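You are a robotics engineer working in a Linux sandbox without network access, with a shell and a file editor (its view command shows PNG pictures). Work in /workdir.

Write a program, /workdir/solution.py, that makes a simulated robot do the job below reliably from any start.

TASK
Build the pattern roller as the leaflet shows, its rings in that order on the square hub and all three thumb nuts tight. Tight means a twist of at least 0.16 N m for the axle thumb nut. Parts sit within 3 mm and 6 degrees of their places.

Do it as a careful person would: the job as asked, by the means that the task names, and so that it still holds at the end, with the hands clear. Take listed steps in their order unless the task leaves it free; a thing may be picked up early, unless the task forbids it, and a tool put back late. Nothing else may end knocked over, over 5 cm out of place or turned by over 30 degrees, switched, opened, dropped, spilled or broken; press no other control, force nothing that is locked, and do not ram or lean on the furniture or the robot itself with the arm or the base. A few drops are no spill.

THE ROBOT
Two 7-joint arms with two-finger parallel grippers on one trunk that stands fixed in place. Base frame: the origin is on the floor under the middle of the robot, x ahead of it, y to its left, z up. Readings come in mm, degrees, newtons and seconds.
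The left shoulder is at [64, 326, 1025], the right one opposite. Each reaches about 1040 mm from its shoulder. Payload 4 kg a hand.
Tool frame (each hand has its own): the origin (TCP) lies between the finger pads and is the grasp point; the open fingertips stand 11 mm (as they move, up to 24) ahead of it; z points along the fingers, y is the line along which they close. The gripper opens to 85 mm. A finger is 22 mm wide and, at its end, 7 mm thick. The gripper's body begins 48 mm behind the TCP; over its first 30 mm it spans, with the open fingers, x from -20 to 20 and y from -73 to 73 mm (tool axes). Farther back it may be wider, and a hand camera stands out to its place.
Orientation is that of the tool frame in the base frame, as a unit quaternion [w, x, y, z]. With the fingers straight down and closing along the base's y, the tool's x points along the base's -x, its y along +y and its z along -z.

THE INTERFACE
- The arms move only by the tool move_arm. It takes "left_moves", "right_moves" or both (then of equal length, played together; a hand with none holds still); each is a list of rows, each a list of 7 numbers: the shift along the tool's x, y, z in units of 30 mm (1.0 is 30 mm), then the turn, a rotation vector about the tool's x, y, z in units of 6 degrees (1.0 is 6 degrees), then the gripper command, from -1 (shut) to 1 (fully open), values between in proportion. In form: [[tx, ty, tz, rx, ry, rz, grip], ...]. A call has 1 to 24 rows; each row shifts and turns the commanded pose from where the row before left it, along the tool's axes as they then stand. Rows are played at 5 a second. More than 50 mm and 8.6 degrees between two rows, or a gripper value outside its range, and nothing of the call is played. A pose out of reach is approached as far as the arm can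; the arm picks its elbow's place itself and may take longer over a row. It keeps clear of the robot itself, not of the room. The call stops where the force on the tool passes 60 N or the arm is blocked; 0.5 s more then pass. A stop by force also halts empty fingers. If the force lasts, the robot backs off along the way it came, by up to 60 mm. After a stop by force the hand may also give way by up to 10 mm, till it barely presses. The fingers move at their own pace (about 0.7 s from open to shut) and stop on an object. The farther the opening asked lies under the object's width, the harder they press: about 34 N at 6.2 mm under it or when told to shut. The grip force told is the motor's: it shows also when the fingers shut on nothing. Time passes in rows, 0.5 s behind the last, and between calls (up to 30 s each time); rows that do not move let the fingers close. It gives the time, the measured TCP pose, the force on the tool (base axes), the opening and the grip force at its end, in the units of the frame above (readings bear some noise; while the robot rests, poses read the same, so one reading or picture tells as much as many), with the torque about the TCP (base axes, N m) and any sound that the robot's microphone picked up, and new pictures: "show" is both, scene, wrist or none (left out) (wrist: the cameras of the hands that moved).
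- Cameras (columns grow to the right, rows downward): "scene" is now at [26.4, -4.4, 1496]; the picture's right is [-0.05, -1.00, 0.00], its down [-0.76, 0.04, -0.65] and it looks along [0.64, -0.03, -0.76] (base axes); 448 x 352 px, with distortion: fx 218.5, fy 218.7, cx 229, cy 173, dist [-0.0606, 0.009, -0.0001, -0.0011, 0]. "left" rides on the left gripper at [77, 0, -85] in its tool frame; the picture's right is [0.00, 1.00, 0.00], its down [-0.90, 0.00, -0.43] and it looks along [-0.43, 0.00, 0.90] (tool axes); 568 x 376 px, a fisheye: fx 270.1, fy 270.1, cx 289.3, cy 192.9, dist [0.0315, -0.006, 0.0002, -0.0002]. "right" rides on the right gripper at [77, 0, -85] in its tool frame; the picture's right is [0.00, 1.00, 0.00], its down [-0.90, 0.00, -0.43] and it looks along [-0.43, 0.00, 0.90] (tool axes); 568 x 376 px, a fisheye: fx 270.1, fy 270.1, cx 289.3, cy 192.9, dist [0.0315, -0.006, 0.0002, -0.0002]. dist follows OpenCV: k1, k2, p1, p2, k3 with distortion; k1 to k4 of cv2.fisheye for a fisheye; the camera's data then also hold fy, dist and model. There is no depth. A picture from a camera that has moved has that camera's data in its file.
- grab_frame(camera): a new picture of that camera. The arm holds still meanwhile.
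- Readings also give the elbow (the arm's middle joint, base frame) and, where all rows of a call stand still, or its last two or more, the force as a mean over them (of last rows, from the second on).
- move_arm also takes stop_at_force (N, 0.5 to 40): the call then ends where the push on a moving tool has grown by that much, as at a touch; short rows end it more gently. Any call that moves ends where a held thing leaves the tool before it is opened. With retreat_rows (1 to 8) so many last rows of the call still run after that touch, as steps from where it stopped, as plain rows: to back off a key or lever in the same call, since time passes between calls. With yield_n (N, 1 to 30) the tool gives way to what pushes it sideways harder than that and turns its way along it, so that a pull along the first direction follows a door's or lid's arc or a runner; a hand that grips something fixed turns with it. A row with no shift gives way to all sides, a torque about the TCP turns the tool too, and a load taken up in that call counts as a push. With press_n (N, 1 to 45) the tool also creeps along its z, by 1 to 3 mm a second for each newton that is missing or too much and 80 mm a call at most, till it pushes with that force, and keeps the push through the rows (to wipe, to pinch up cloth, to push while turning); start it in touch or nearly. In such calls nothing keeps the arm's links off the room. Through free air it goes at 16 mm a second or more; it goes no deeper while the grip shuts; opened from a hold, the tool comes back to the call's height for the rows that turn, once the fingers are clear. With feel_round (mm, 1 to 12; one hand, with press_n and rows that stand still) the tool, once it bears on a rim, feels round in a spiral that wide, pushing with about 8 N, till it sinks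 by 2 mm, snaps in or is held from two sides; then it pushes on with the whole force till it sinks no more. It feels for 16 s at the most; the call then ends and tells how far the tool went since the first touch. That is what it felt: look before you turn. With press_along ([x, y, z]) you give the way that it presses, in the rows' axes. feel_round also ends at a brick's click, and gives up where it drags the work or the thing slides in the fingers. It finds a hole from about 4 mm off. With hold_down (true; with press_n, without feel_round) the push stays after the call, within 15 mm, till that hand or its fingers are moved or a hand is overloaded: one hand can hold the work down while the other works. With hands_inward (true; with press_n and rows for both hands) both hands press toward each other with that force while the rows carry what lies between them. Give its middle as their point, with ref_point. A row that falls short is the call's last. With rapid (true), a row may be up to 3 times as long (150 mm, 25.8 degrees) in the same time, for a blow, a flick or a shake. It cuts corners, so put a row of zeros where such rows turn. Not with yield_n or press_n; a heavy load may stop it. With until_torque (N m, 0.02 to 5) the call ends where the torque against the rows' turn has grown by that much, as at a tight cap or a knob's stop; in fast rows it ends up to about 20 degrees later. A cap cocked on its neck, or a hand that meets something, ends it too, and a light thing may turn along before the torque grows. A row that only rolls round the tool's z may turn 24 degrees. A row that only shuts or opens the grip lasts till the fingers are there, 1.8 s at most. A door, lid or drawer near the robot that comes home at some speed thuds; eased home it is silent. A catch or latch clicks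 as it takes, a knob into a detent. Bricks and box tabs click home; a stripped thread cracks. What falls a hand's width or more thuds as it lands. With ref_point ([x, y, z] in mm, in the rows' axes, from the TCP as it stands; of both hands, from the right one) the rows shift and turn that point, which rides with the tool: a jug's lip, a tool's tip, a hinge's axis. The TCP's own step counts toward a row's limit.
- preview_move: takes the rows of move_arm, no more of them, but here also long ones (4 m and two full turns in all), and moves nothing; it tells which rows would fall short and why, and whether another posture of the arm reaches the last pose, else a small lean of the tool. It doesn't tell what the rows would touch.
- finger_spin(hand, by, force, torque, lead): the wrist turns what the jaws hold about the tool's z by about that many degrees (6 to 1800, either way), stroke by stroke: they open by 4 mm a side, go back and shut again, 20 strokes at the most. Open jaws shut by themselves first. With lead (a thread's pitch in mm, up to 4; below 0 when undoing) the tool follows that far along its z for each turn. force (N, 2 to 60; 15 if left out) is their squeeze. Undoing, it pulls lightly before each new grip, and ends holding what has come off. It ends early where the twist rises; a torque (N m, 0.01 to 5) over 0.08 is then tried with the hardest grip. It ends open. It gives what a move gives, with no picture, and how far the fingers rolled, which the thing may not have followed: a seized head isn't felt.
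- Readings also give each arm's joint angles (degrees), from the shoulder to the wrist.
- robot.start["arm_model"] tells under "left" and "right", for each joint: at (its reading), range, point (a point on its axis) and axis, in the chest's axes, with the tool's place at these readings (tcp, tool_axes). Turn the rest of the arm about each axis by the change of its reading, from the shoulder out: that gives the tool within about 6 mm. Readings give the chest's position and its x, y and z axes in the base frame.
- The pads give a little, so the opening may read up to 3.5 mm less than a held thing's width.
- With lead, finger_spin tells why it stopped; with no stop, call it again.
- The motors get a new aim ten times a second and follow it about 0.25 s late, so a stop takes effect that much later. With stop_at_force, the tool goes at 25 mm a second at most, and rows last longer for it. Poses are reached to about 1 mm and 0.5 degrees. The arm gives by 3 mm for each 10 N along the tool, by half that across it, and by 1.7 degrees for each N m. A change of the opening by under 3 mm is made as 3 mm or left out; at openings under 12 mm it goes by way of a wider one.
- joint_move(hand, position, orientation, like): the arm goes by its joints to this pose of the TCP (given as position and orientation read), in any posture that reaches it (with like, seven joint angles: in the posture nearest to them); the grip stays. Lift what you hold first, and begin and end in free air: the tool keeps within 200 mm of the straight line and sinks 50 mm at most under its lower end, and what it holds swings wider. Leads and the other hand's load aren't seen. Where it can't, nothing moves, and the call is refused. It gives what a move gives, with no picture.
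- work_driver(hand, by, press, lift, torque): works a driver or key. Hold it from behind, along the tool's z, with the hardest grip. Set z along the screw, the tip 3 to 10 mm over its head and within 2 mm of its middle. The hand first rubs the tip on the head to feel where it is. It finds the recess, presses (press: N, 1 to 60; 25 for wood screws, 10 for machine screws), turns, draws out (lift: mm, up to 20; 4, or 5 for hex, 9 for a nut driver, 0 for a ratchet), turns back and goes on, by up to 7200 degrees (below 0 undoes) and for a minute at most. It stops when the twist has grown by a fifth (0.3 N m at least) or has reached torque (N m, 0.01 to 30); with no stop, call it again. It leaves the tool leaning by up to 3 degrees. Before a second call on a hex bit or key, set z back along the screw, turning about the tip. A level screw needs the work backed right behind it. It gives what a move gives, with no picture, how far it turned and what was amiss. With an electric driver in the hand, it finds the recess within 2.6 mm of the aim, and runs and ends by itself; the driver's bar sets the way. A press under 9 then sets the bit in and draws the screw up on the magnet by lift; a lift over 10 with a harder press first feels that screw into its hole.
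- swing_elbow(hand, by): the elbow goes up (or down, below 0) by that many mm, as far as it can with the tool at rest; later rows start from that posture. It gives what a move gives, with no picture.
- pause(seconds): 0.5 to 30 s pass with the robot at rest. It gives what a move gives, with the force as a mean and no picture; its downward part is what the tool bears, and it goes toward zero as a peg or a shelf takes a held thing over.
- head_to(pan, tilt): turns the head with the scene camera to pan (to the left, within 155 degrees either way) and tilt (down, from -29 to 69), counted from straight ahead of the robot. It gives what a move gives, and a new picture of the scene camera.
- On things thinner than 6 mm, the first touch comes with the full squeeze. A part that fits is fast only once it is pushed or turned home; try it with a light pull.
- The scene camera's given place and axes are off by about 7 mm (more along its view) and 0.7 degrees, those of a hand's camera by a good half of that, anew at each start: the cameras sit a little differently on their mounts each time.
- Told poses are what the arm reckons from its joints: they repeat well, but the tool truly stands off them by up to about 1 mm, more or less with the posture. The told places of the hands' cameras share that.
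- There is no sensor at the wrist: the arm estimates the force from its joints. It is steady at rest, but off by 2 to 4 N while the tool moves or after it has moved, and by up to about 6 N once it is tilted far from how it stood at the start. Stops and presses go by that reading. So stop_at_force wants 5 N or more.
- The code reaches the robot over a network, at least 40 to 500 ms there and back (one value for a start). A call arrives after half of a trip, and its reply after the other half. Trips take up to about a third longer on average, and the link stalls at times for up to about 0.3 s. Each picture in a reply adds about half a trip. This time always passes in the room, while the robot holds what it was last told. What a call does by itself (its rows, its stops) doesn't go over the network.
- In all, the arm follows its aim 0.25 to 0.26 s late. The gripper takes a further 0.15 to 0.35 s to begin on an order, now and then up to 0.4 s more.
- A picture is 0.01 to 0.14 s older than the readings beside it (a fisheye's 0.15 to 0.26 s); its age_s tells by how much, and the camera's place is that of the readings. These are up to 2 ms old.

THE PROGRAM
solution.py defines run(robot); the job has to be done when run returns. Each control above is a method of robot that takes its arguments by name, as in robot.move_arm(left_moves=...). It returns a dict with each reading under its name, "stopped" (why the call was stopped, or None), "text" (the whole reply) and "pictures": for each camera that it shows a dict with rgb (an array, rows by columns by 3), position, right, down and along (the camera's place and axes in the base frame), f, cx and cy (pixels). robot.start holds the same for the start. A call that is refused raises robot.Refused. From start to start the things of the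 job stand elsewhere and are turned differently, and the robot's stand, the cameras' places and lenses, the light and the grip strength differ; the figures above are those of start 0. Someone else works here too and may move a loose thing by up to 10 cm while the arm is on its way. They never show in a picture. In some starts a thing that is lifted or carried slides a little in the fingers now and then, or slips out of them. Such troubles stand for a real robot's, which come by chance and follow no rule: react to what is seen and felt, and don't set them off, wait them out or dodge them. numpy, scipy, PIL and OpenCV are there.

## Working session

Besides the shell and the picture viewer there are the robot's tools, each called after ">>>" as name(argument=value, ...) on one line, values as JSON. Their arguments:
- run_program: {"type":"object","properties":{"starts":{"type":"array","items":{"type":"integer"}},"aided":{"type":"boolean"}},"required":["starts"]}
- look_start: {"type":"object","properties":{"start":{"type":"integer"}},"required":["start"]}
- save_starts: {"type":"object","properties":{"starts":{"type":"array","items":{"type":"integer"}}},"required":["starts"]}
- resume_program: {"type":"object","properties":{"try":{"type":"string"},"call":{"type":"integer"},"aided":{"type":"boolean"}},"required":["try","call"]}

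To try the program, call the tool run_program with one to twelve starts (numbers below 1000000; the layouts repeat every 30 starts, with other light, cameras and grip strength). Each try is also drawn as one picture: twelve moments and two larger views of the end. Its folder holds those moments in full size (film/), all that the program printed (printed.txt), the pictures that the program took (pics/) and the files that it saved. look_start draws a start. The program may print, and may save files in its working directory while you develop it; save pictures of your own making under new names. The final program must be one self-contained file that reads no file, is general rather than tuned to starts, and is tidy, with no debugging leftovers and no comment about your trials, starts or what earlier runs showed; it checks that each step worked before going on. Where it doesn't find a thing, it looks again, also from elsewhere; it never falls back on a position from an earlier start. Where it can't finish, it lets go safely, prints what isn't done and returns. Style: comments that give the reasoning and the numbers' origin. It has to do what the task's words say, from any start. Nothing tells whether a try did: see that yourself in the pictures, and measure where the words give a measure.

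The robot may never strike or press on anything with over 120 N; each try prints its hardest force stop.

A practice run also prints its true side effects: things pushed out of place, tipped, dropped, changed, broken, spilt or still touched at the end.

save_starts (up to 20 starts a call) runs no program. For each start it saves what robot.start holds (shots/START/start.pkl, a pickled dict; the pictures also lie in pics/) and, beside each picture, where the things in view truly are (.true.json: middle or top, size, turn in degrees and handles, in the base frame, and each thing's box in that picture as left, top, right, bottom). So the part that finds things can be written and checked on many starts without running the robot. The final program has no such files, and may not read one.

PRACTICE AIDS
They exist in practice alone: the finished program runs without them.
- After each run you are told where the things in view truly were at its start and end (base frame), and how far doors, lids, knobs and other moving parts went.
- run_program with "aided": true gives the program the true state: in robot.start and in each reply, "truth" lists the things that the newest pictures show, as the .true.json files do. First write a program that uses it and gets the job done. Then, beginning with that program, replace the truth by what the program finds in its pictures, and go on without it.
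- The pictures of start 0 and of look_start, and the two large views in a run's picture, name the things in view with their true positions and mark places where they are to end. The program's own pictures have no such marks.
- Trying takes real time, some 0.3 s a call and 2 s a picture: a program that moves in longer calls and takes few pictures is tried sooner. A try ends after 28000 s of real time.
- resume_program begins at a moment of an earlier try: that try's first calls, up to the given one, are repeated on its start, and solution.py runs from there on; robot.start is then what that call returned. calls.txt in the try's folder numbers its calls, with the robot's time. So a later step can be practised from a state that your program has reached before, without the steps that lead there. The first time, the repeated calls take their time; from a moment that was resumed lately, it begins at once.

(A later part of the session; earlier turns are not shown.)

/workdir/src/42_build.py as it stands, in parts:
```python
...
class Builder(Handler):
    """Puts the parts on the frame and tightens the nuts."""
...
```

```bash
cd /workdir && cat src/42_build.py src/dev_tail.py src/t9.py mk.sh tro.sh
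```

```text
# ---------------------------------------------------------------- building

# With its axles this far to the left of straight ahead, the frame turns its handle toward the right arm.
FRAME_HEADING = 60
# On the frame: the hand that steadies it lies low along the handle, 40 mm clear of the one that turns the nuts.
STEADYING = shift(-90, 0, 55) @ pose(R=leaning(0, 64)) @ shift(z=-6)
TRIES = 7
TWIST = 0.25
# Where to try next (mm) when a part has landed on a rim instead of going over it: two rings of six and twelve.
PECKS = np.vstack([[0, 0], circle(0.9, sides=6), circle(1.8, sides=12)])


def turning_grip(arm, frame, post, height):
    """The upright hand round a nut whose foot is at this height, the fingertips 2.5 mm short of that foot."""
    foot = apply(frame, [*post, height])
    return pose(foot + (2.5 + tip_ahead(27.4)) * EZ, leaning(heading(foot - arm.shoulder), 0))


class Builder(Handler):
    """Puts the parts on the frame and tightens the nuts."""

    def __init__(self, robot):
        super().__init__(robot)
        self.slack = list(POSTS)

    def finishing_strain(self, frame):
        """How awkward it is to tighten the nuts with the frame at this pose."""
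        left, right = self.arms
        return right.strain(frame @ STEADYING) + max(left.strain(turning_grip(left, frame, post, NUT_HOME))
                                                     for post in POSTS)

    def frame_places(self):
        """Goals for the frame between the boards: within both arms' reach, and well in from the table's edge."""
        bench = self.bench
        middle = (bench.boards[0][1, 3] + bench.boards[1][1, 3]) / 2
        outline = np.vstack([SHAPES["frame"].corners, apply(spin(180), SHAPES["handle"].corners)])
        places, costs = next(bench.resting_places(bench.frame, [turn(FRAME_HEADING * EZ)], range(560, 720, 10),
                                                  middle + np.arange(-100, 101, 10), outline, 90))
        x, y = places[:, :2, 3].T
        costs += (np.maximum(0, bench.edge + 150 - x) / 70) ** 2 + (np.maximum(0, y - 20) / 60) ** 2
        costs += [self.finishing_strain(place) for place in places]
        if not np.isfinite(costs).any():
            raise Trouble("there is no free place for the frame")
        return [(places[k], costs[k] - costs.min()) for k in np.argsort(costs)[:5]]

    def place_frame(self):
        plan = self.fetch([self.bench.frame], self.frame_places(), False)
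        self.set_down(plan.arm, plan.goal)

    def measure_frame(self, view, covers=()):
        bench = self.bench
        covers = [*covers, *covers_of(bench.loose + bench.placed("handle", "nut"), bench.frame.middle)]
        place = fit_pose([view], bench.built.shape, bench.frame.pose, (4, 4, 0.7, 0, 0, 4), covers, (9, 6, 4, 3, 2, 2))
        score = score_of([view], bench.built, place, covers)
        self.note(f"  frame s{score:.2f} {place[:3, 3] - bench.frame.pose[:3, 3]} {heading(place[:3, 0]):.1f}")
        if score < 0.4:
            raise Trouble("the frame is no longer where it was")
        bench.frame.pose = place

    def sight(self, arm, step, seat):
        """Looks at the held part and the frame in one picture, so that the camera's errors drop out of the aim.

        The part waits right over its post, where the camera looks through its bore and a slip does least harm.
        Only the foam, which would hide the frame from there, waits 60 mm short.
        """
        tool = self.bench.frame.pose @ seat @ inv(arm.in_hand)
        above = shift(z=THREAD_TOP + 12 - step.seat) @ tool
        waiting = shift(*-60 * (step.kind.name == "foam") * ahead_of(above)) @ above
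        arm.travel(waiting, then=(above, tool, above), tops=self.bench.tops(None), picture=True)
        view = arm.view()
        self.measure_in_hand(arm, view)
        self.measure_frame(view, [(step.kind.shape, arm.pose @ arm.in_hand)])

    def confirm(self, arm, step, seat):
        """Looks at the part on its post from above and aside, where a wrong height shows as a shift."""
        bench = self.bench
        above = at_height(arm.pose, max(arm.pose[2, 3], arm.level(arm.pose, arm.pose)))
        arm.move(above, shift(*-65 * ahead_of(above)) @ above, picture=True)
        view = arm.view()
        self.measure_frame(view, [(step.kind.shape, bench.frame.pose @ seat)])
        place, covers = bench.frame.pose @ seat, covers_of(bench.parts(), bench.frame.middle)
        fitted = fit_pose([view], step.kind.shape, place, (0.5, 0.5, 5, 0, 0, 3 * bool(step.kind.fold)), covers)
        (edges, colour), high = agreement([view], step.kind, fitted, covers), fitted[2, 3] - place[2, 3]
        self.note(f"  confirm {edges:.2f} {colour:.2f} dz {high:.1f} yaw {heading((fitted @ inv(place))[:3, 0]):.1f}")
        # In flat light the white bush shows little more than its outline and its colour.
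        if edges < (0.25 if colour > 0.6 else 0.45) or abs(high) > 5:
            raise Trouble(f"the {step.kind.name} isn't seen at its seat")

    def lower(self, arm, step, seat):
        """Lowers the held part to its seat, pecking round where it lands on a rim; tells whether it got there."""
        def tool(height, offset):
            return shift(*offset, height - step.seat) @ self.bench.frame.pose @ seat @ inv(arm.in_hand)

        def height():
            return (arm.pose @ arm.in_hand - self.bench.frame.pose @ seat)[2, 3] + step.seat

        nut = step.kind.name == "nut"
        if nut:
            # The picture leaves a nut's height in doubt, and it catches only 8 mm below the thread's tip. So it is
            # first touched on that tip, 4 mm aside, and moved along the line of sight by what that shows.
            arm.feel(*[tool(THREAD_TOP + z, 4 * arm.pose[:2, 1]) for z in np.arange(9, -8, -1.5)], force=7)
            ray = (arm.pose @ (arm.in_hand - CAMERA))[:3, 3]
            self.note(f"  probe h{height():.1f} F{arm.force}")
            arm.in_hand = inv(arm.pose) @ shift(*ray / ray[2] * (THREAD_TOP - height())) @ arm.pose @ arm.in_hand
            arm.move(shift(z=8) @ arm.pose)
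        # The last stretch before the tip already goes down, so the joints' friction lags as it will from there on.
        arm.go(tool(THREAD_TOP + 6, (0, 0)), step=4)
        # Heights are known to 3 mm, and no rim that could hold a part up is within 8 mm of its seat.
        centre, peck, stuck, home = np.zeros(2), 0, np.inf, step.seat + 5
        while peck < len(PECKS):
            offset = centre + PECKS[peck]
            if peck:
                arm.move(shift(z=4) @ arm.pose, tool(stuck + 4, offset))
            # A stop takes hold a quarter of a second late: rows of 1.5 mm keep the push at a rim under 12 N.
            marks = [z for z in np.arange(height() - 1.5, step.seat - 2.5, -1.5)
                     if min(abs(z - gate) for gate in (*step.gates, step.seat)) < 4.5]
            free = arm.feel(*[tool(z, offset) for z in marks + [step.seat - 2.5]], force=step.push + 5 * (peck > 6))
            self.note(f"  lower h{height():.1f}/{step.seat} off{offset} F{arm.force} {'' if free else arm.reply['stopped'][:16]}")
            arm.check_load()
            if arm.holds_foam or (home <= height() < stuck - 4 and not nut):
                # It may have slid in the fingers. Low on its post it can't be seen, and is taken not to have.
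                with suppress(Trouble):
                    self.measure_in_hand(arm, arm.view(), [(self.bench.built.shape, self.bench.frame.pose)])
            if height() < home:
                return True
            if height() < stuck - 4:
                centre, peck, stuck = offset, 0, height()
            peck += 1
        return False

    def fit(self, step):
        bench = self.bench
        parts = [part for part in bench.loose if part.kind is step.kind]
        if not parts:
            raise Trouble(f"the {step.kind.name} wasn't found")
        goals = [(bench.frame.pose @ seat, 0.0) for seat in step.seats()]
        for part in parts:
            for seat, (place, _) in zip(step.seats(), goals):
                away, turned = distance_between(part.pose, place, step.kind)
                if away < 3.5 and turned < 10:
                    bench.loose.remove(part)
                    return bench.add(Part(step.kind, seat))
        # One that hangs on the post is in the way of any other.
        post = apply(bench.frame.pose, [*step.post, 0])
        plan = self.fetch([part for part in parts if norm((part.middle - post)[:2]) < 8] or parts, goals, True)
        arm, seat = plan.arm, inv(bench.frame.pose) @ plan.goal
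        for _ in range(2):
            self.sight(arm, step, seat)
            if self.lower(arm, step, seat):
                self.let_go(arm)
                self.confirm(arm, step, seat)
                return bench.add(Part(step.kind, seat))
        raise Trouble(f"the {step.kind.name} doesn't go down its post")

    def attempt(self, action, step=None):
        """Does the action. After a trouble it looks over the whole table, from two heights in turn, and tries anew."""
        for number in range(TRIES):
            raised = 50 * (number % 3 == 2)
            try:
                if number:
                    self.empty_hands()
                if not self.bench.frame:
                    self.first_look(raised)
                elif number:
                    self.look_again(raised, step)
                return action()
            except (Trouble, self.robot.Refused) as trouble:
                self.note("TROUBLE", trouble)
                if number == TRIES - 1:
                    raise

    def hold_handle(self):
        """Takes the handle with the right hand. Closing on it also sets it square, within its play on the post."""
        arm, bench = self.arms[1], self.bench
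        self.use(arm)
        arm.opening, tool = 29 + 3 * PLAY, bench.frame.pose @ STEADYING
        arm.travel(at_height(tool, arm.level(tool, tool)), then=(tool,), picture=True)
        self.measure_frame(arm.view())
        arm.go(shift(z=35) @ bench.frame.pose @ STEADYING, step=25, picture=True)
        self.measure_frame(arm.view())
        tool = bench.frame.pose @ STEADYING
        if arm.feel(shift(z=5) @ tool, tool, force=8):
            arm.open_to(0)
        self.note(f" handle gap {arm.gap} F{arm.force} J{arm.joints}")
        if not 24 < arm.gap < 31:
            raise Trouble("the fingers didn't get round the handle")

    def free_handle(self):
        arm = self.arms[1]
        arm.open_to(29 + 3 * PLAY)
        arm.go(at_height(arm.pose, arm.level(arm.pose, arm.pose)), picture=True)

    def misfit(self, view, part, covers):
        """Score, height (mm) and turn (degrees) by which a fitted part is off its place on the frame."""
        place, turns = self.bench.frame.pose @ part.pose, part.kind.fold > 0
        fits = [fit_pose([view], part.kind.shape, shift(z=z) @ place, (0.4, 0.4, 4, 0, 0, 3 * turns), covers, axes=place)
                for z in (0, 4, 8)]
        scores = [agreement([view], part.kind, fitted, covers)[0] for fitted in fits]
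        change = fits[np.argmax(scores)] @ inv(place)
        self.note(f"  misfit {part.kind.name} s{max(scores):.2f} dz {change[2, 3]:.1f} yaw {heading(change[:3, 0]):.1f}")
        return max(scores), change[2, 3], heading(change[:3, 0])

    def tighten(self, post):
        """Runs a nut down with the left hand, until it is seen on the plate and has twice withstood the twist."""
        arm, bench, nut = self.arms[0], self.bench, Part(KINDS["nut"], shift(*post, NUT_HOME))
        withstood = 0
        # A call makes two to three of the six turns.
        for _ in range(7):
            arm.opening, tool = 27.4 + PLAY, turning_grip(arm, bench.frame.pose, post, NUT_CAUGHT)
            arm.travel(shift(z=25) @ tool, then=(tool,), picture=True)
            view = arm.view()
            self.measure_frame(view)
            score, high, _ = self.misfit(view, nut, covers_of([bench.frame], bench.frame.middle))
            if score < 0.4:
                raise Trouble("a nut isn't seen on its post")
            # Seen from above, its height is known to 3 mm; one that jammed as it caught would be 7 mm too high.
            if withstood >= 2 and high < 4.5:
                return
            tool = turning_grip(arm, bench.frame.pose, post, NUT_HOME + max(high, 0))
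            arm.feel(shift(z=16) @ tool, shift(z=5) @ tool, tool, force=8)
            arm.read(self.robot.finger_spin(hand=arm.name, by=1800, lead=PITCH, torque=TWIST))
            brief(arm, f"spin z{arm.pose[2, 3] - tool[2, 3]:.1f} R F{np.array(arm.reply['right_ft_force'])}")
            withstood = withstood + 1 if "torque asked" in (arm.reply["stopped"] or "") else 0
        raise Trouble("a nut doesn't get tight")

    def tighten_nuts(self):
        """The frame is too light to stay put under a nut's twist, so the right hand holds it meanwhile."""
        self.arms[1].park()
        self.hold_handle()
        while self.slack:
            self.tighten(self.slack[-1])
            self.slack.pop()
        self.free_handle()

    def square_handle(self):
        """The twist has turned the frame within the handle's play of 5 degrees; this takes that back."""
        arm, bench = self.arms[1], self.bench
        handle = next(part for part in bench.fitted if part.kind.name == "handle")
        for _ in range(3):
            self.hold_handle()
            self.free_handle()
            view = arm.view()
            self.measure_frame(view)
            score, _, turned = self.misfit(view, handle, [(bench.built.shape, bench.frame.pose)])
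            if score > 0.4 and abs(turned) < 3.5:
                return
        raise Trouble("the handle doesn't point straight away from the axles")

    def withdraw(self):
        """Leaves the hands empty and clear of the work, as far as they can still be moved."""
        for action in (self.empty_hands, self.empty_hands, *[arm.park for arm in self.arms]):
            with suppress(Trouble, self.robot.Refused):
                action()


def run(robot):
    builder = Builder(robot)
    work = [("stand the frame where both arms reach it", builder.place_frame, None),
            *[(f"fit the {step}", partial(builder.fit, step), step) for step in STEPS],
            ("tighten the three nuts", builder.tighten_nuts, None),
            ("set the handle square", builder.square_handle, None)]
    try:
        while work:
            builder.note("STEP", work[0][0]); dump(builder, len(work))
            builder.attempt(*work[0][1:])
            work.pop(0)
        print("The roller is built and its three nuts are tight.")
    except (Trouble, robot.Refused) as trouble:
        print(f"Stopped: {trouble}. Not done:", "; ".join(name for name, _, _ in work))
    builder.withdraw()

import pickle,os,traceback
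np.set_printoptions(precision=1,suppress=True,linewidth=200)
def desc(T): return f"az{heading(np.cross(EZ,T[:3,1])):.0f}/l{np.degrees(np.arctan2(T[2,0],-T[2,2])):.0f}"+(f"s{np.degrees(np.arcsin(T[2,1])):.0f}" if abs(T[2,1])>.1 else "")
class Log:
    def __init__(s,robot):
        s._r=robot; s.start=robot.start; s.Refused=robot.Refused; s.log=[]
    def __getattr__(s,n):
        f=getattr(s._r,n)
        def g(**k):
            r=f(**k); s.log.append((n,k,r)); return r
        return g
    def mark(s,t): s.log.append(('mark',t,None))
    def save(s): pickle.dump((s.start,s.log),open('log.pkl','wb'))
def dump(j,tag):
    b=j.bench
    if not b.frame: return
    P=lambda L:[(p.kind.name,p.pose.copy()) for p in L]
    j.robot.mark(('state',tag,max(a.reply['time_s'] for a in j.arms),dict(boards=b.boards,leaflet=b.leaflet,frame=b.frame.pose.copy(),loose=P(b.loose),fitted=P(b.fitted),
        arms=[(a.mount,a.white,a.opening,a.in_hand,a.load and a.load.kind.name) for a in j.arms])))
def restore(j,run,tag):
    S=[k[3] for n,k,r in pickle.load(open(f'/workdir/runs/{run}/log.pkl','rb'))[1] if n=='mark' and k[0]=='state' and k[1]==tag][-1]
    b=j.bench; b.boards,b.leaflet,b.frame=S['boards'],S['leaflet'],Part(KINDS['frame'],S['frame']); b.loose=[Part(KINDS[n],p) for n,p in S['loose']]
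    b.fitted=[Part(KINDS[n],p) for n,p in S['fitted']]
    if b.fitted: b.add(b.fitted.pop())
    for a,(m,w,o,h,l) in zip(j.arms,S['arms']):
        a.mount,a.white,a.opening,a.in_hand,a.load=m,w,o,h,l and Part(KINDS[l],np.eye(4)); a.held_gap=a.gap
def brief(a,tag=''):
    r=a.reply
    print(f"{tag} t={r['time_s']} p={a.pose[:3,3]} F={a.force} M={np.round(a.torque*1000)} gap={a.gap}",r['stopped'] or '', ' | '.join(l for l in r['text'].split('\n') if not l.startswith(('time_s','left','right','chest','head','stopped'))))
def run(robot):
    import sys
    robot=Log(robot); out=sys.stdout; sys.stdout=open('notes.txt','w')
    try: main(robot)
    except Exception: print(traceback.format_exc()[-900:])
    finally:
        robot.save(); sys.stdout.close(); sys.stdout=out; print(''.join(open('notes.txt').readlines()[-TAIL:]))
TAIL=2
main=run
#!/bin/sh
cat src/[0-9]*.py src/$1.py src/dev_tail.py > solution.py; python3 -m pyflakes solution.py 2>/dev/null; python3 -c "import ast;ast.parse(open('solution.py').read())"
#!/bin/sh
for d in $(ls -d runs/$1_* | sort -t t -k3 -n); do echo "== $d $(tail -n1 $d/notes.txt | cut -c1-40)"; sed 's/; the commanded.*//' $d/notes.txt | awk '/STEP/{s=$5" "$(NF-1)} /TROUBLE|refused/{print "["s"] " substr($0,1,130)}'; done
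```

```bash
cd /workdir && cat > src/t12.py <<'EOF'
TAIL=1
Builder.tighten_nuts = lambda self: None
Builder.square_handle = lambda self: None
main=run
EOF
./mk.sh t12; python3 -c "import solution" && echo ok; cp -r src src_bak3
```

```text
ok
```

>>> run_program(starts=[31,34,36,54,55,57,32,38,44,56,33,35])

```text
start 31: the program ran to its end; ended at 852 s after 350 calls; force stops 0; side effects: none; picture: runs/026_start31/film.png
truly, at the start (base frame, mm): pattern roller frame middle [700.0, 52.0, 803.0], turned 7.0 degrees; square hub middle [800.0, 353.0, 798.0], turned -13.0 degrees; leaf ring middle [583.0, 450.0, 760.0], turned -92.0 degrees; ring spacer middle [681.0, 322.0, 752.0], turned 99.0 degrees; flower ring middle [806.0, 268.0, 762.0], turned 160.0 degrees; ring spacer middle [677.0, 241.0, 752.0], turned 139.0 degrees; leaf ring middle [675.0, 446.0, 760.0], turned -92.0 degrees; flanged bush middle [530.0, 347.0, 756.0], turned 24.0 degrees; foam feed sleeve middle [775.0, 443.0, 790.0], turned -92.0 degrees; flanged bush middle [579.0, 277.0, 760.0], turned -92.0 degrees; tie sleeve middle [541.0, -257.0, 765.0], turned 130.0 degrees; tie sleeve middle [816.0, -85.0, 757.0], turned -68.0 degrees; roller handle middle [763.0, -310.0, 763.0], turned -47.0 degrees; top plate middle [733.0, -155.0, 759.0], turned -90.0 degrees; axle thumb nut middle [639.0, -338.0, 755.0], turned 110.0 degrees; axle thumb nut middle [620.0, -264.0, 755.0], turned 90.0 degrees
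truly, at the end (base frame, mm): pattern roller frame middle [642.0, 93.0, 803.0], turned -34.0 degrees; leaf ring middle [635.0, 137.0, 829.0], turned -124.0 degrees; flower ring middle [636.0, 137.0, 795.0], turned 146.0 degrees; leaf ring middle [635.0, 137.0, 761.0], turned -124.0 degrees; foam feed sleeve middle [684.0, 104.0, 795.0], turned -124.0 degrees; flanged bush middle [684.0, 104.0, 834.0], turned -104.0 degrees; tie sleeve middle [624.0, 66.0, 828.0], turned -172.0 degrees; tie sleeve middle [623.0, 66.0, 762.0], turned -46.0 degrees; roller handle middle [595.0, 22.0, 794.0], turned -34.0 degrees; top plate middle [641.0, 94.0, 848.0], turned -34.0 degrees; axle thumb nut middle [636.0, 136.0, 866.0], turned 146.0 degrees; axle thumb nut middle [684.0, 104.0, 866.0], turned 114.0 degrees; axle thumb nut middle [624.0, 66.0, 866.0], turned 16.0 degrees; parts board middle [677.0, 358.0, 752.0], turned -92.0 degrees; parts board middle [662.0, -215.0, 750.0], turned -90.0 degrees; folded work shorts middle [651.0, 469.0, 658.0], turned -89.0 degrees
The roller is built and its three nuts are tight.

start 34: the program ran to its end; ended at 729 s after 344 calls; force stops 0; side effects: none; picture: runs/026_start34/film.png
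truly, at the start (base frame, mm): pattern roller frame middle [679.0, 16.0, 803.0], turned 29.0 degrees; square hub middle [764.0, 257.0, 798.0], turned 76.0 degrees; leaf ring middle [546.0, 363.0, 760.0], turned -41.0 degrees; ring spacer middle [538.0, 145.0, 750.0], turned -90.0 degrees; flower ring middle [784.0, 146.0, 760.0], turned -91.0 degrees; ring spacer middle [634.0, 300.0, 752.0], turned 104.0 degrees; leaf ring middle [644.0, 369.0, 760.0], turned -90.0 degrees; flanged bush middle [577.0, 259.0, 758.0], turned -95.0 degrees; foam feed sleeve middle [784.0, 360.0, 790.0], turned -29.0 degrees; flanged bush middle [554.0, 196.0, 760.0], turned -90.0 degrees; tie sleeve middle [652.0, -374.0, 765.0], turned 78.0 degrees; tie sleeve middle [507.0, -386.0, 752.0], turned -84.0 degrees; roller handle middle [713.0, -396.0, 763.0], turned -176.0 degrees; top plate middle [755.0, -254.0, 759.0], turned -92.0 degrees; axle thumb nut middle [654.0, -310.0, 755.0], turned -158.0 degrees; axle thumb nut middle [570.0, -430.0, 755.0], turned -40.0 degrees
truly, at the end (base frame, mm): pattern roller frame middle [633.0, 26.0, 803.0], turned -31.0 degrees; square hub middle [625.0, 69.0, 795.0], turned 59.0 degrees; leaf ring middle [625.0, 69.0, 829.0], turned -31.0 degrees; flower ring middle [625.0, 69.0, 795.0], turned -121.0 degrees; leaf ring middle [625.0, 69.0, 761.0], turned -120.0 degrees; foam feed sleeve middle [674.0, 39.0, 795.0], turned -52.0 degrees; flanged bush middle [674.0, 39.0, 834.0], turned -78.0 degrees; tie sleeve middle [616.0, -2.0, 762.0], turned 136.0 degrees; tie sleeve middle [616.0, -2.0, 828.0], turned -66.0 degrees; roller handle middle [589.0, -47.0, 794.0], turned -31.0 degrees; top plate middle [632.0, 26.0, 848.0], turned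 -31.0 degrees; axle thumb nut middle [674.0, 39.0, 866.0], turned -98.0 degrees; axle thumb nut middle [616.0, -2.0, 866.0], turned -10.0 degrees; axle thumb nut middle [625.0, 69.0, 866.0], turned -97.0 degrees; parts board middle [649.0, 281.0, 752.0], turned -90.0 degrees; parts board middle [682.0, -312.0, 750.0], turned -92.0 degrees
The roller is built and its three nuts are tight.

start 36: the program ran to its end; ended at 822 s after 355 calls; force stops 0; side effects: none; picture: runs/026_start36/film.png
truly, at the start (base frame, mm): pattern roller frame middle [702.0, 11.0, 803.0], turned -33.0 degrees; square hub middle [803.0, 284.0, 798.0], turned 46.0 degrees; leaf ring middle [585.0, 360.0, 760.0], turned 150.0 degrees; ring spacer middle [731.0, 272.0, 752.0], turned 96.0 degrees; flower ring middle [643.0, 271.0, 762.0], turned 66.0 degrees; ring spacer middle [677.0, 174.0, 752.0], turned -26.0 degrees; leaf ring middle [668.0, 373.0, 760.0], turned -89.0 degrees; flanged bush middle [554.0, 263.0, 758.0], turned 165.0 degrees; foam feed sleeve middle [768.0, 375.0, 790.0], turned -89.0 degrees; flanged bush middle [581.0, 198.0, 760.0], turned -89.0 degrees; tie sleeve middle [609.0, -266.0, 765.0], turned -179.0 degrees; tie sleeve middle [700.0, -176.0, 757.0], turned -147.0 degrees; roller handle middle [752.0, -362.0, 763.0], turned 100.0 degrees; top plate middle [731.0, -260.0, 759.0], turned -90.0 degrees; axle thumb nut middle [619.0, -365.0, 755.0], turned 135.0 degrees; axle thumb nut middle [624.0, -447.0, 755.0], turned -145.0 degrees
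truly, at the end (base frame, mm): pattern roller frame middle [608.0, 36.0, 803.0], turned -30.0 degrees; square hub middle [600.0, 79.0, 795.0], turned 60.0 degrees; leaf ring middle [599.0, 79.0, 761.0], turned 60.0 degrees; flower ring middle [600.0, 79.0, 795.0], turned 61.0 degrees; leaf ring middle [600.0, 79.0, 829.0], turned -120.0 degrees; foam feed sleeve middle [650.0, 50.0, 795.0], turned -107.0 degrees; flanged bush middle [650.0, 49.0, 834.0], turned -60.0 degrees; tie sleeve middle [592.0, 8.0, 828.0], turned -131.0 degrees; tie sleeve middle [592.0, 8.0, 762.0], turned -112.0 degrees; roller handle middle [566.0, -38.0, 794.0], turned -30.0 degrees; top plate middle [608.0, 36.0, 848.0], turned -30.0 degrees; axle thumb nut middle [650.0, 49.0, 866.0], turned 161.0 degrees; axle thumb nut middle [600.0, 78.0, 866.0], turned -90.0 degrees; axle thumb nut middle [592.0, 8.0, 866.0], turned 63.0 degrees; parts board middle [660.0, -320.0, 750.0], turned -90.0 degrees; parts board middle [675.0, 285.0, 752.0], turned -89.0 degrees
The roller is built and its three nuts are tight.

start 54: the program ran to its end; ended at 1378 s after 550 calls; force stops 0; side effects: none; picture: runs/026_start54/film.png
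truly, at the start (base frame, mm): pattern roller frame middle [709.0, -88.0, 803.0], turned 62.0 degrees; square hub middle [732.0, 294.0, 798.0], turned -76.0 degrees; leaf ring middle [535.0, 322.0, 760.0], turned 140.0 degrees; ring spacer middle [637.0, 269.0, 752.0], turned 119.0 degrees; flower ring middle [783.0, 161.0, 762.0], turned -122.0 degrees; ring spacer middle [662.0, 180.0, 752.0], turned -90.0 degrees; leaf ring middle [697.0, 366.0, 760.0], turned -98.0 degrees; flanged bush middle [671.0, 124.0, 755.0], turned -180.0 degrees; foam feed sleeve middle [810.0, 401.0, 787.0], turned 134.0 degrees; flanged bush middle [567.0, 180.0, 760.0], turned -90.0 degrees; tie sleeve middle [645.0, -177.0, 752.0], turned 3.0 degrees; tie sleeve middle [546.0, -425.0, 765.0], turned -151.0 degrees; roller handle middle [695.0, -420.0, 763.0], turned -100.0 degrees; top plate middle [740.0, -267.0, 759.0], turned -87.0 degrees; axle thumb nut middle [633.0, -347.0, 755.0], turned 46.0 degrees; axle thumb nut middle [520.0, -323.0, 750.0], turned 115.0 degrees
truly, at the end (base frame, mm): pattern roller frame middle [603.0, 16.0, 803.0], turned -33.0 degrees; leaf ring middle [596.0, 59.0, 829.0], turned 56.0 degrees; flower ring middle [596.0, 59.0, 795.0], turned -123.0 degrees; leaf ring middle [597.0, 59.0, 761.0], turned -124.0 degrees; foam feed sleeve middle [645.0, 28.0, 795.0], turned 118.0 degrees; flanged bush middle [645.0, 27.0, 834.0], turned -56.0 degrees; tie sleeve middle [585.0, -12.0, 828.0], turned -12.0 degrees; tie sleeve middle [586.0, -11.0, 762.0], turned -48.0 degrees; roller handle middle [558.0, -56.0, 794.0], turned -33.0 degrees; top plate middle [604.0, 16.0, 848.0], turned -33.0 degrees; axle thumb nut middle [645.0, 28.0, 866.0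], turned 71.0 degrees; axle thumb nut middle [586.0, -11.0, 866.0], turned 131.0 degrees; axle thumb nut middle [597.0, 59.0, 866.0], turned 176.0 degrees; parts board middle [671.0, -330.0, 750.0], turned -87.0 degrees; parts board middle [662.0, 265.0, 752.0], turned -90.0 degrees; white work shorts middle [644.0, 571.0, 773.0], its own corners (two of the hem, then the upper outer ends) [[598.0, 581.0, 741.0], [607.0, 452.0, 741.0], [712.0, 452.0, 746.0], [737.0, 601.0, 742.0]], the middle of its top edge [664.0, 495.0, 741.0], 18% lying open
The roller is built and its three nuts are tight.

start 55: the program ran to its end; ended at 867 s after 387 calls; force stops 0; side effects: none; picture: runs/026_start55/film.png
truly, at the start (base frame, mm): pattern roller frame middle [704.0, -149.0, 803.0], turned 116.0 degrees; square hub middle [816.0, 299.0, 790.0], turned 138.0 degrees; leaf ring middle [575.0, 241.0, 760.0], turned -91.0 degrees; ring spacer middle [707.0, 158.0, 752.0], turned 4.0 degrees; flower ring middle [726.0, 37.0, 762.0], turned -93.0 degrees; ring spacer middle [645.0, 40.0, 752.0], turned -115.0 degrees; leaf ring middle [728.0, 253.0, 760.0], turned 72.0 degrees; flanged bush middle [530.0, 60.0, 758.0], turned -166.0 degrees; foam feed sleeve middle [510.0, 165.0, 787.0], turned 87.0 degrees; flanged bush middle [574.0, 68.0, 760.0], turned -91.0 degrees; tie sleeve middle [763.0, -576.0, 752.0], turned -178.0 degrees; tie sleeve middle [679.0, -536.0, 765.0], turned 6.0 degrees; roller handle middle [714.0, -490.0, 763.0], turned -90.0 degrees; top plate middle [733.0, -355.0, 759.0], turned -90.0 degrees; axle thumb nut middle [510.0, -487.0, 749.0], turned -165.0 degrees; axle thumb nut middle [526.0, -557.0, 749.0], turned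 129.0 degrees
truly, at the end (base frame, mm): pattern roller frame middle [582.0, -81.0, 803.0], turned -32.0 degrees; square hub middle [574.0, -38.0, 795.0], turned 148.0 degrees; leaf ring middle [575.0, -38.0, 829.0], turned -122.0 degrees; ring spacer middle [575.0, -38.0, 777.0], turned -32.0 degrees; flower ring middle [575.0, -38.0, 795.0], turned -122.0 degrees; ring spacer middle [574.0, -38.0, 813.0], turned -122.0 degrees; leaf ring middle [575.0, -38.0, 761.0], turned 58.0 degrees; foam feed sleeve middle [624.0, -69.0, 795.0], turned 50.0 degrees; flanged bush middle [623.0, -69.0, 834.0], turned -110.0 degrees; tie sleeve middle [564.0, -109.0, 828.0], turned 133.0 degrees; tie sleeve middle [564.0, -109.0, 762.0], turned 127.0 degrees; roller handle middle [537.0, -153.0, 794.0], turned -32.0 degrees; top plate middle [583.0, -81.0, 848.0], turned -32.0 degrees; axle thumb nut middle [565.0, -109.0, 866.0], turned -56.0 degrees; axle thumb nut middle [624.0, -69.0, 866.0], turned -107.0 degrees; axle thumb nut middle [574.0, -38.0, 866.0], turned 4.0 degrees
The roller is built and its three nuts are tight.

start 57: the program ran to its end; ended at 720 s after 350 calls; force stops 0; side effects: none; picture: runs/026_start57/film.png
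truly, at the start (base frame, mm): pattern roller frame middle [667.0, 43.0, 803.0], turned 125.0 degrees; square hub middle [742.0, 337.0, 798.0], turned 127.0 degrees; leaf ring middle [565.0, 453.0, 760.0], turned -90.0 degrees; ring spacer middle [587.0, 369.0, 752.0], turned -155.0 degrees; flower ring middle [788.0, 240.0, 762.0], turned -49.0 degrees; ring spacer middle [669.0, 233.0, 751.0], turned -53.0 degrees; leaf ring middle [652.0, 463.0, 760.0], turned 155.0 degrees; flanged bush middle [510.0, 320.0, 755.0], turned -74.0 degrees; foam feed sleeve middle [797.0, 452.0, 790.0], turned -27.0 degrees; flanged bush middle [567.0, 280.0, 760.0], turned -90.0 degrees; tie sleeve middle [569.0, -266.0, 765.0], turned -45.0 degrees; tie sleeve middle [814.0, -120.0, 757.0], turned 42.0 degrees; roller handle middle [790.0, -268.0, 762.0], turned -153.0 degrees; top plate middle [720.0, -143.0, 759.0], turned -90.0 degrees; axle thumb nut middle [694.0, -228.0, 755.0], turned -12.0 degrees; axle thumb nut middle [514.0, -160.0, 755.0], turned 24.0 degrees
truly, at the end (base frame, mm): pattern roller frame middle [613.0, 72.0, 803.0], turned -35.0 degrees; square hub middle [608.0, 115.0, 795.0], turned 55.0 degrees; leaf ring middle [608.0, 116.0, 829.0], turned -125.0 degrees; flower ring middle [608.0, 115.0, 795.0], turned -35.0 degrees; ring spacer middle [608.0, 115.0, 813.0], turned -35.0 degrees; leaf ring middle [608.0, 115.0, 761.0], turned 146.0 degrees; foam feed sleeve middle [656.0, 82.0, 795.0], turned -63.0 degrees; flanged bush middle [656.0, 82.0, 834.0], turned -123.0 degrees; tie sleeve middle [594.0, 45.0, 828.0], turned 23.0 degrees; tie sleeve middle [595.0, 46.0, 762.0], turned 63.0 degrees; roller handle middle [565.0, 2.0, 794.0],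 turned -35.0 degrees; top plate middle [613.0, 72.0, 848.0], turned -35.0 degrees; axle thumb nut middle [656.0, 82.0, 866.0], turned 9.0 degrees; axle thumb nut middle [595.0, 45.0, 866.0], turned -9.0 degrees; axle thumb nut middle [608.0, 115.0, 866.0], turned 88.0 degrees; parts board middle [662.0, 365.0, 752.0], turned -90.0 degrees
The roller is built and its three nuts are tight.

start 32: the program ran to its end; ended at 869 s after 369 calls; force stops 0; side effects: none; picture: runs/026_start32/film.png
truly, at the start (base frame, mm): pattern roller frame middle [684.0, -17.0, 803.0], turned -168.0 degrees; square hub middle [745.0, 377.0, 798.0], turned -136.0 degrees; leaf ring middle [611.0, 395.0, 760.0], turned 88.0 degrees; ring spacer middle [587.0, 258.0, 750.0], turned 177.0 degrees; flower ring middle [857.0, 177.0, 762.0], turned -174.0 degrees; ring spacer middle [697.0, 152.0, 752.0], turned -43.0 degrees; leaf ring middle [726.0, 285.0, 760.0], turned -37.0 degrees; flanged bush middle [640.0, 278.0, 758.0], turned -91.0 degrees; foam feed sleeve middle [860.0, 387.0, 790.0], turned 166.0 degrees; flanged bush middle [639.0, 193.0, 760.0], turned -91.0 degrees; tie sleeve middle [698.0, -210.0, 765.0], turned -4.0 degrees; tie sleeve middle [732.0, -359.0, 765.0], turned -72.0 degrees; roller handle middle [853.0, -404.0, 762.0], turned -131.0 degrees; top plate middle [782.0, -271.0, 759.0], turned -93.0 degrees; axle thumb nut middle [562.0, -317.0, 752.0], turned 75.0 degrees; axle thumb nut middle [604.0, -433.0, 755.0], turned 145.0 degrees
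truly, at the end (base frame, mm): pattern roller frame middle [616.0, 25.0, 803.0], turned -30.0 degrees; leaf ring middle [608.0, 67.0, 829.0], turned 60.0 degrees; flower ring middle [608.0, 68.0, 795.0], turned 150.0 degrees; leaf ring middle [607.0, 68.0, 761.0], turned -30.0 degrees; foam feed sleeve middle [657.0, 39.0, 795.0], turned 149.0 degrees; flanged bush middle [657.0, 39.0, 834.0], turned -84.0 degrees; tie sleeve middle [600.0, -3.0, 828.0], turned 33.0 degrees; tie sleeve middle [601.0, -3.0, 762.0], turned -22.0 degrees; roller handle middle [574.0, -49.0, 794.0], turned -30.0 degrees; top plate middle [616.0, 25.0, 848.0], turned -29.0 degrees; axle thumb nut middle [600.0, -3.0, 866.0], turned 139.0 degrees; axle thumb nut middle [607.0, 68.0, 866.0], turned -92.0 degrees; axle thumb nut middle [657.0, 39.0, 866.0], turned -163.0 degrees; parts board middle [708.0, -328.0, 750.0], turned -93.0 degrees; parts board middle [735.0, 276.0, 752.0], turned -91.0 degrees; white work shorts middle [694.0, 571.0, 773.0], its own corners (two of the hem, then the upper outer ends) [[648.0, 581.0, 741.0], [657.0, 452.0, 741.0], [762.0, 452.0, 746.0], [787.0, 601.0, 742.0]], the middle of its top edge [714.0, 495.0, 741.0], 18% lying open
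The roller is built and its three nuts are tight.

start 38: the program ran to its end; ended at 774 s after 359 calls; force stops 0; side effects: none; picture: runs/026_start38/film.png
truly, at the start (base frame, mm): pattern roller frame middle [703.0, -52.0, 803.0], turned 131.0 degrees; square hub middle [673.0, 248.0, 798.0], turned 125.0 degrees; leaf ring middle [581.0, 344.0, 760.0], turned 114.0 degrees; ring spacer middle [512.0, 242.0, 749.0], turned -84.0 degrees; flower ring middle [746.0, 123.0, 760.0], turned 138.0 degrees; ring spacer middle [662.0, 180.0, 752.0], turned -90.0 degrees; leaf ring middle [678.0, 354.0, 760.0], turned -148.0 degrees; flanged bush middle [525.0, 154.0, 758.0], turned -85.0 degrees; foam feed sleeve middle [817.0, 290.0, 787.0], turned 76.0 degrees; flanged bush middle [567.0, 180.0, 760.0], turned -90.0 degrees; tie sleeve middle [760.0, -149.0, 752.0], turned -2.0 degrees; tie sleeve middle [627.0, -311.0, 765.0], turned 28.0 degrees; roller handle middle [566.0, -457.0, 755.0], turned 92.0 degrees; top plate middle [740.0, -250.0, 759.0], turned -94.0 degrees; axle thumb nut middle [535.0, -179.0, 755.0], turned -39.0 degrees; axle thumb nut middle [516.0, -286.0, 751.0], turned 158.0 degrees
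truly, at the end (base frame, mm): pattern roller frame middle [611.0, 41.0, 803.0], turned -30.0 degrees; square hub middle [602.0, 83.0, 795.0], turned 61.0 degrees; leaf ring middle [602.0, 83.0, 829.0], turned 61.0 degrees; flower ring middle [602.0, 83.0, 795.0], turned 151.0 degrees; leaf ring middle [602.0, 84.0, 761.0], turned 151.0 degrees; foam feed sleeve middle [652.0, 55.0, 795.0], turned 62.0 degrees; flanged bush middle [653.0, 55.0, 834.0], turned -84.0 degrees; tie sleeve middle [595.0, 13.0, 828.0], turned 164.0 degrees; tie sleeve middle [596.0, 12.0, 762.0], turned 38.0 degrees; roller handle middle [569.0, -33.0, 794.0], turned -30.0 degrees; top plate middle [610.0, 41.0, 848.0], turned -30.0 degrees; axle thumb nut middle [602.0, 84.0, 866.0], turned -37.0 degrees; axle thumb nut middle [595.0, 13.0, 866.0], turned 179.0 degrees; axle thumb nut middle [653.0, 55.0, 866.0], turned 56.0 degrees; parts board middle [665.0, -305.0, 750.0], turned -94.0 degrees; parts board middle [662.0, 265.0, 752.0], turned -90.0 degrees
The roller is built and its three nuts are tight.

start 44: the program ran to its end; ended at 705 s after 330 calls; force stops 0; side effects: none; picture: runs/026_start44/film.png
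truly, at the start (base frame, mm): pattern roller frame middle [559.0, 56.0, 803.0], turned -171.0 degrees; square hub middle [731.0, 418.0, 798.0], turned 158.0 degrees; leaf ring middle [505.0, 441.0, 759.0], turned -149.0 degrees; ring spacer middle [676.0, 323.0, 752.0], turned -5.0 degrees; flower ring middle [789.0, 297.0, 761.0], turned -54.0 degrees; ring spacer middle [613.0, 253.0, 752.0], turned 163.0 degrees; leaf ring middle [598.0, 385.0, 760.0], turned 44.0 degrees; flanged bush middle [711.0, 225.0, 754.0], turned -29.0 degrees; foam feed sleeve middle [788.0, 485.0, 790.0], turned 172.0 degrees; flanged bush middle [549.0, 289.0, 760.0], turned -92.0 degrees; tie sleeve middle [639.0, -185.0, 765.0], turned -31.0 degrees; tie sleeve middle [595.0, -240.0, 765.0], turned 174.0 degrees; roller handle middle [782.0, -244.0, 763.0], turned -144.0 degrees; top plate middle [734.0, -122.0, 759.0], turned -83.0 degrees; axle thumb nut middle [701.0, -292.0, 755.0], turned 141.0 degrees; axle thumb nut middle [541.0, -324.0, 752.0], turned -52.0 degrees
truly, at the end (base frame, mm): pattern roller frame middle [607.0, 60.0, 803.0], turned -30.0 degrees; leaf ring middle [597.0, 102.0, 829.0], turned -120.0 degrees; flower ring middle [598.0, 103.0, 795.0], turned -119.0 degrees; leaf ring middle [598.0, 103.0, 761.0], turned -30.0 degrees; foam feed sleeve middle [648.0, 74.0, 795.0], turned 132.0 degrees; flanged bush middle [648.0, 74.0, 834.0], turned -136.0 degrees; tie sleeve middle [591.0, 32.0, 762.0], turned 23.0 degrees; tie sleeve middle [590.0, 32.0, 828.0], turned -126.0 degrees; roller handle middle [565.0, -14.0, 794.0], turned -29.0 degrees; top plate middle [606.0, 60.0, 848.0], turned -30.0 degrees; axle thumb nut middle [598.0, 103.0,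 866.0], turned -115.0 degrees; axle thumb nut middle [591.0, 32.0, 866.0], turned 2.0 degrees; axle thumb nut middle [648.0, 74.0, 866.0], turned 31.0 degrees; parts board middle [647.0, 371.0, 752.0], turned -92.0 degrees; parts board middle [670.0, -191.0, 750.0], turned -83.0 degrees; folded work shorts middle [651.0, 469.0, 658.0], turned -89.0 degrees
The roller is built and its three nuts are tight.

start 56: the program ran to its end; ended at 705 s after 339 calls; force stops 0; side effects: none; picture: runs/026_start56/film.png
truly, at the start (base frame, mm): pattern roller frame middle [622.0, 18.0, 803.0], turned 57.0 degrees; square hub middle [735.0, 234.0, 798.0], turned -120.0 degrees; leaf ring middle [588.0, 284.0, 760.0], turned -10.0 degrees; ring spacer middle [769.0, 306.0, 752.0], turned 15.0 degrees; flower ring middle [749.0, 136.0, 761.0], turned -169.0 degrees; ring spacer middle [612.0, 198.0, 752.0], turned 171.0 degrees; leaf ring middle [644.0, 359.0, 760.0], turned -90.0 degrees; flanged bush middle [707.0, 301.0, 758.0], turned 79.0 degrees; foam feed sleeve middle [803.0, 402.0, 787.0], turned 21.0 degrees; flanged bush middle [556.0, 185.0, 760.0], turned -90.0 degrees; tie sleeve middle [599.0, -262.0, 765.0], turned -63.0 degrees; tie sleeve middle [642.0, -285.0, 765.0], turned -92.0 degrees; roller handle middle [813.0, -384.0, 763.0], turned -25.0 degrees; top plate middle [771.0, -216.0, 759.0], turned -92.0 degrees; axle thumb nut middle [736.0, -400.0, 755.0], turned 52.0 degrees; axle thumb nut middle [734.0, -302.0, 755.0], turned 87.0 degrees
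truly, at the end (base frame, mm): pattern roller frame middle [620.0, 30.0, 803.0], turned -29.0 degrees; leaf ring middle [610.0, 73.0, 829.0], turned -29.0 degrees; flower ring middle [609.0, 72.0, 795.0], turned 152.0 degrees; leaf ring middle [609.0, 72.0, 761.0], turned -118.0 degrees; foam feed sleeve middle [661.0, 45.0, 795.0], turned -9.0 degrees; flanged bush middle [661.0, 45.0, 834.0], turned -129.0 degrees; tie sleeve middle [604.0, 1.0, 828.0], turned -1.0 degrees; tie sleeve middle [604.0, 1.0, 762.0], turned -29.0 degrees; roller handle middle [579.0, -44.0, 794.0], turned -29.0 degrees; top plate middle [620.0, 31.0, 848.0], turned -29.0 degrees; axle thumb nut middle [610.0, 73.0, 866.0], turned 82.0 degrees; axle thumb nut middle [661.0, 45.0, 866.0], turned 116.0 degrees; axle thumb nut middle [604.0, 2.0, 866.0], turned 169.0 degrees; parts board middle [650.0, 271.0, 752.0], turned -90.0 degrees; parts board middle [698.0, -273.0, 750.0], turned -92.0 degrees; white work shorts middle [644.0, 571.0, 773.0], its own corners (two of the hem, then the upper outer ends) [[598.0, 581.0, 741.0], [607.0, 452.0, 741.0], [712.0, 452.0, 746.0], [737.0, 601.0, 742.0]], the middle of its top edge [664.0, 495.0, 741.0], 18% lying open
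The roller is built and its three nuts are tight.

start 33: the program ran to its end; ended at 807 s after 340 calls; force stops 0; side effects: none; picture: runs/026_start33/film.png
truly, at the start (base frame, mm): pattern roller frame middle [668.0, -51.0, 803.0], turned -130.0 degrees; square hub middle [782.0, 268.0, 798.0], turned -45.0 degrees; leaf ring middle [526.0, 319.0, 760.0], turned -119.0 degrees; ring spacer middle [709.0, 195.0, 752.0], turned 103.0 degrees; flower ring middle [791.0, 94.0, 762.0], turned 94.0 degrees; ring spacer middle [679.0, 77.0, 750.0], turned 85.0 degrees; leaf ring middle [690.0, 288.0, 760.0], turned 115.0 degrees; flanged bush middle [574.0, 174.0, 758.0], turned 81.0 degrees; foam feed sleeve middle [810.0, 353.0, 787.0], turned 177.0 degrees; flanged bush middle [567.0, 130.0, 760.0], turned -90.0 degrees; tie sleeve middle [534.0, -352.0, 765.0], turned 174.0 degrees; tie sleeve middle [585.0, -455.0, 765.0], turned 35.0 degrees; roller handle middle [708.0, -420.0, 763.0], turned -94.0 degrees; top plate middle [737.0, -287.0, 759.0], turned -94.0 degrees; axle thumb nut middle [520.0, -440.0, 755.0], turned -178.0 degrees; axle thumb nut middle [597.0, -381.0, 755.0], turned 165.0 degrees
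truly, at the end (base frame, mm): pattern roller frame middle [599.0, -31.0, 803.0], turned -27.0 degrees; square hub middle [588.0, 11.0, 795.0], turned -26.0 degrees; leaf ring middle [588.0, 10.0, 829.0], turned 154.0 degrees; flower ring middle [588.0, 10.0, 795.0], turned 63.0 degrees; leaf ring middle [587.0, 10.0, 761.0], turned 64.0 degrees; foam feed sleeve middle [639.0, -15.0, 795.0], turned 165.0 degrees; flanged bush middle [639.0, -15.0, 834.0], turned -104.0 degrees; tie sleeve middle [584.0, -61.0, 828.0], turned -160.0 degrees; tie sleeve middle [585.0, -60.0, 762.0], turned 47.0 degrees; roller handle middle [561.0, -107.0, 794.0], turned -27.0 degrees; top plate middle [599.0, -31.0, 848.0], turned -26.0 degrees; axle thumb nut middle [584.0, -60.0, 866.0], turned -84.0 degrees; axle thumb nut middle [639.0, -15.0, 866.0], turned -164.0 degrees; axle thumb nut middle [587.0, 11.0, 866.0], turned 49.0 degrees; parts board middle [661.0, -341.0, 750.0], turned -94.0 degrees; parts board middle [662.0, 215.0, 752.0], turned -90.0 degrees
The roller is built and its three nuts are tight.

start 35: the program ran to its end; ended at 656 s after 229 calls; force stops 0; side effects: none; picture: runs/026_start35/film.png
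truly, at the start (base frame, mm): pattern roller frame middle [706.0, -108.0, 803.0], turned 100.0 degrees; square hub middle [567.0, 70.0, 755.0], turned -170.0 degrees; leaf ring middle [533.0, 368.0, 760.0], turned 19.0 degrees; ring spacer middle [816.0, 268.0, 749.0], turned -10.0 degrees; flower ring middle [687.0, 241.0, 762.0], turned 139.0 degrees; ring spacer middle [670.0, 125.0, 749.0], turned 8.0 degrees; leaf ring middle [670.0, 345.0, 760.0], turned 100.0 degrees; flanged bush middle [550.0, 255.0, 758.0], turned -22.0 degrees; foam feed sleeve middle [757.0, 353.0, 790.0], turned -90.0 degrees; flanged bush middle [567.0, 180.0, 760.0], turned -90.0 degrees; tie sleeve middle [709.0, -352.0, 765.0], turned 93.0 degrees; tie sleeve middle [510.0, -373.0, 757.0], turned -32.0 degrees; roller handle middle [795.0, -442.0, 762.0], turned -106.0 degrees; top plate middle [754.0, -259.0, 759.0], turned -88.0 degrees; axle thumb nut middle [607.0, -235.0, 755.0], turned -118.0 degrees; axle thumb nut middle [641.0, -434.0, 755.0], turned -152.0 degrees
truly, at the end (base frame, mm): pattern roller frame middle [608.0, -12.0, 811.0], turned -29.0 degrees; square hub middle [564.0, 81.0, 754.0], turned -170.0 degrees; leaf ring middle [533.0, 368.0, 760.0], turned 19.0 degrees; ring spacer middle [816.0, 268.0, 749.0], turned -10.0 degrees; flower ring middle [687.0, 241.0, 762.0], turned 139.0 degrees; ring spacer middle [670.0, 125.0, 749.0], turned 8.0 degrees; leaf ring middle [670.0, 345.0, 760.0], turned 100.0 degrees; flanged bush middle [550.0, 255.0, 758.0], turned -22.0 degrees; foam feed sleeve middle [757.0, 353.0, 790.0], turned -90.0 degrees; flanged bush middle [567.0, 180.0, 760.0], turned -90.0 degrees; tie sleeve middle [710.0, -352.0, 765.0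], turned 93.0 degrees; tie sleeve middle [510.0, -373.0, 757.0], turned -32.0 degrees; roller handle middle [795.0, -442.0, 762.0], turned -106.0 degrees; top plate middle [754.0, -259.0, 759.0], turned -88.0 degrees; axle thumb nut middle [607.0, -235.0, 755.0], turned -118.0 degrees; axle thumb nut middle [641.0, -434.0, 755.0], turned -152.0 degrees
Stopped: the frame wasn't found. Not done: fit the sleeve on the tie post at 5 mm; fit the bush on the foam axle at 5 mm; fit the hub on the ring axle at 5 mm; fit the leaf on the ring axle at 9 mm; fit the spacer on the ring axle at 33 mm; fit the flower on the ring axle at 41 mm; fit the spacer on the ring axle at 69 mm; fit the leaf on the ring axle at 77 mm; fit the foam on the foam axle at 13 mm; fit the bush on the foam axle at 84 mm; fit the handle on the tie post at 40 mm; fit the sleeve on the tie post at 70 mm; fit the plate on the tie post at 105 mm; fit the nut on the foam axle at 118.5 mm; fit the nut on the ring axle at 118.5 mm; fit the nut on the tie post at 118.5 mm; tighten the three nuts; set the handle square
```

```bash
cd /workdir; ./tro.sh 026; sed -n 1,30p runs/026_start35/notes.txt | cut -c1-220
```

```text
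== runs/026_start31 The roller is built and its three nuts a
[nut 118.5] 658 TROUBLE the nut is no longer where it was
== runs/026_start32 The roller is built and its three nuts a
[nut 118.5] 745 TROUBLE the right arm was stopped: stopped in row 7 (right hand): the held thing left the tool
== runs/026_start33 The roller is built and its three nuts a
[sleeve 5] 133 TROUBLE the sleeve is no longer where it was
== runs/026_start34 The roller is built and its three nuts a
[bush 84] 446 TROUBLE the bush has slipped out of the fingers
== runs/026_start35 Stopped: the frame wasn't found. Not don
[frame reach] refused 1 [  44.1   16.6   55.1  118.5  140.4  -26.6 -141.9]
[sleeve 5] 252 TROUBLE the frame is no longer where it was
[sleeve 5] 310 TROUBLE the frame wasn't found
[sleeve 5] 375 TROUBLE the frame wasn't found
[sleeve 5] 437 TROUBLE the frame wasn't found
[sleeve 5] 500 TROUBLE the frame wasn't found
[sleeve 5] 564 TROUBLE the frame wasn't found
[sleeve 5] 629 TROUBLE the frame wasn't found
== runs/026_start36 The roller is built and its three nuts a
[handle 40] 499 TROUBLE the handle is no longer where it was
== runs/026_start38 The roller is built and its three nuts a
== runs/026_start44 The roller is built and its three nuts a
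[nut 118.5] 586 TROUBLE there is no room to grip the nut
== runs/026_start54 The roller is built and its three nuts a
[foam 13] 501 TROUBLE the foam isn't seen at its seat
[handle 40] 631 TROUBLE the handle is no longer where it was
[nut 118.5] 946 TROUBLE the nut isn't seen in the fingers
[nut 118.5] 1042 TROUBLE the nut isn't seen in the fingers
[nut 118.5] 1140 TROUBLE the nut isn't seen in the fingers
[nut 118.5] 1236 TROUBLE the nut isn't seen in the fingers
== runs/026_start55 The roller is built and its three nuts a
[spacer 33] 283 TROUBLE the spacer is no longer where it was
[sleeve 70] 577 TROUBLE the right arm was stopped: stopped in row 9 (right hand): the held thing left the tool
== runs/026_start56 The roller is built and its three nuts a
[nut 118.5] 617 TROUBLE the nut is no longer where it was
== runs/026_start57 The roller is built and its three nuts a
0 STEP stand the frame where both arms reach it
61 stock 0.81 foa75 lea88 lea87 flo88 sle84 sle79 pla82 han73 nut90 nut85 nut85 spa86 spa80 bus74 bus71
refused 1 [  44.1   16.6   55.1  118.5  140.4  -26.6 -141.9]
149 stock 0.81 foa76 lea86 lea85 flo90 sle82 sle78 pla80 han69 nut86 nut81 nut86 spa88 spa77 bus75 bus73
149  plan frame left cost 4.6 at [ 706. -108.  802.] tilt 0 pick az-80/l55 put az-105/l55
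181   look frame s0.78 moved 0.6 0.2
183   look frame s0.69 moved 0.8 0.1
187   grip True gap 12.0 32.0N F[2.7 0.6 3.4] 
192   hand s0.74 [0.5 0.4 0.1] [-0.5  0.2  0. ]
194   down [ 0.7  0.2 -0.1] F[ 4.2  0.7 -3.2] 
197  plan frame right cost 0.7 at [ 581. -120.  803.] tilt 0 pick az75/l24 put az-30/l24
216   look frame s0.84 moved 1.9 0.0
219   look frame s0.86 moved 1.0 0.1
223   grip True gap 12.0 31.6N F[-1.5 -0.2 -0.3] 
230   hand s0.85 [-1.5  1.2 -1.3] [ 0.3 -0.2 -0.1]
232   down [-0.1  0.4  8. ] F[-1.   0.8 -2.7] stopped in row 4 (right hand): the force on the tool changed by as much as was asked; the commanded pose now lies on the row's line, as far along as the tool got
235 STEP fit the sleeve on the tie post at 5 mm
235  plan sleeve right cost 0.2 at [ 710. -353.  766.] tilt 0 pick az-3/l45 put az45/l45
239   look sleeve s0.88 moved 1.5 0.0
241   look sleeve s0.83 moved 2.4 0.0
245   grip True gap 25.6 31.8N F[-0.9  0.6 -0.4] 
252   hand s0.78 [ 1.5  1.1 -0.7] [-0.1  0.2 -0.1]
252   frame s0.15 [-4.   4.7 -0. ] 55.4
252 TROUBLE the frame is no longer where it was
261   down [-0.3 -0.3 -0.5] F[-1.   0.2  2.3] 
310 TROUBLE the frame wasn't found
375 TROUBLE the frame wasn't found
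437 TROUBLE the frame wasn't found
500 TROUBLE the frame wasn't found
564 TROUBLE the frame wasn't found
```

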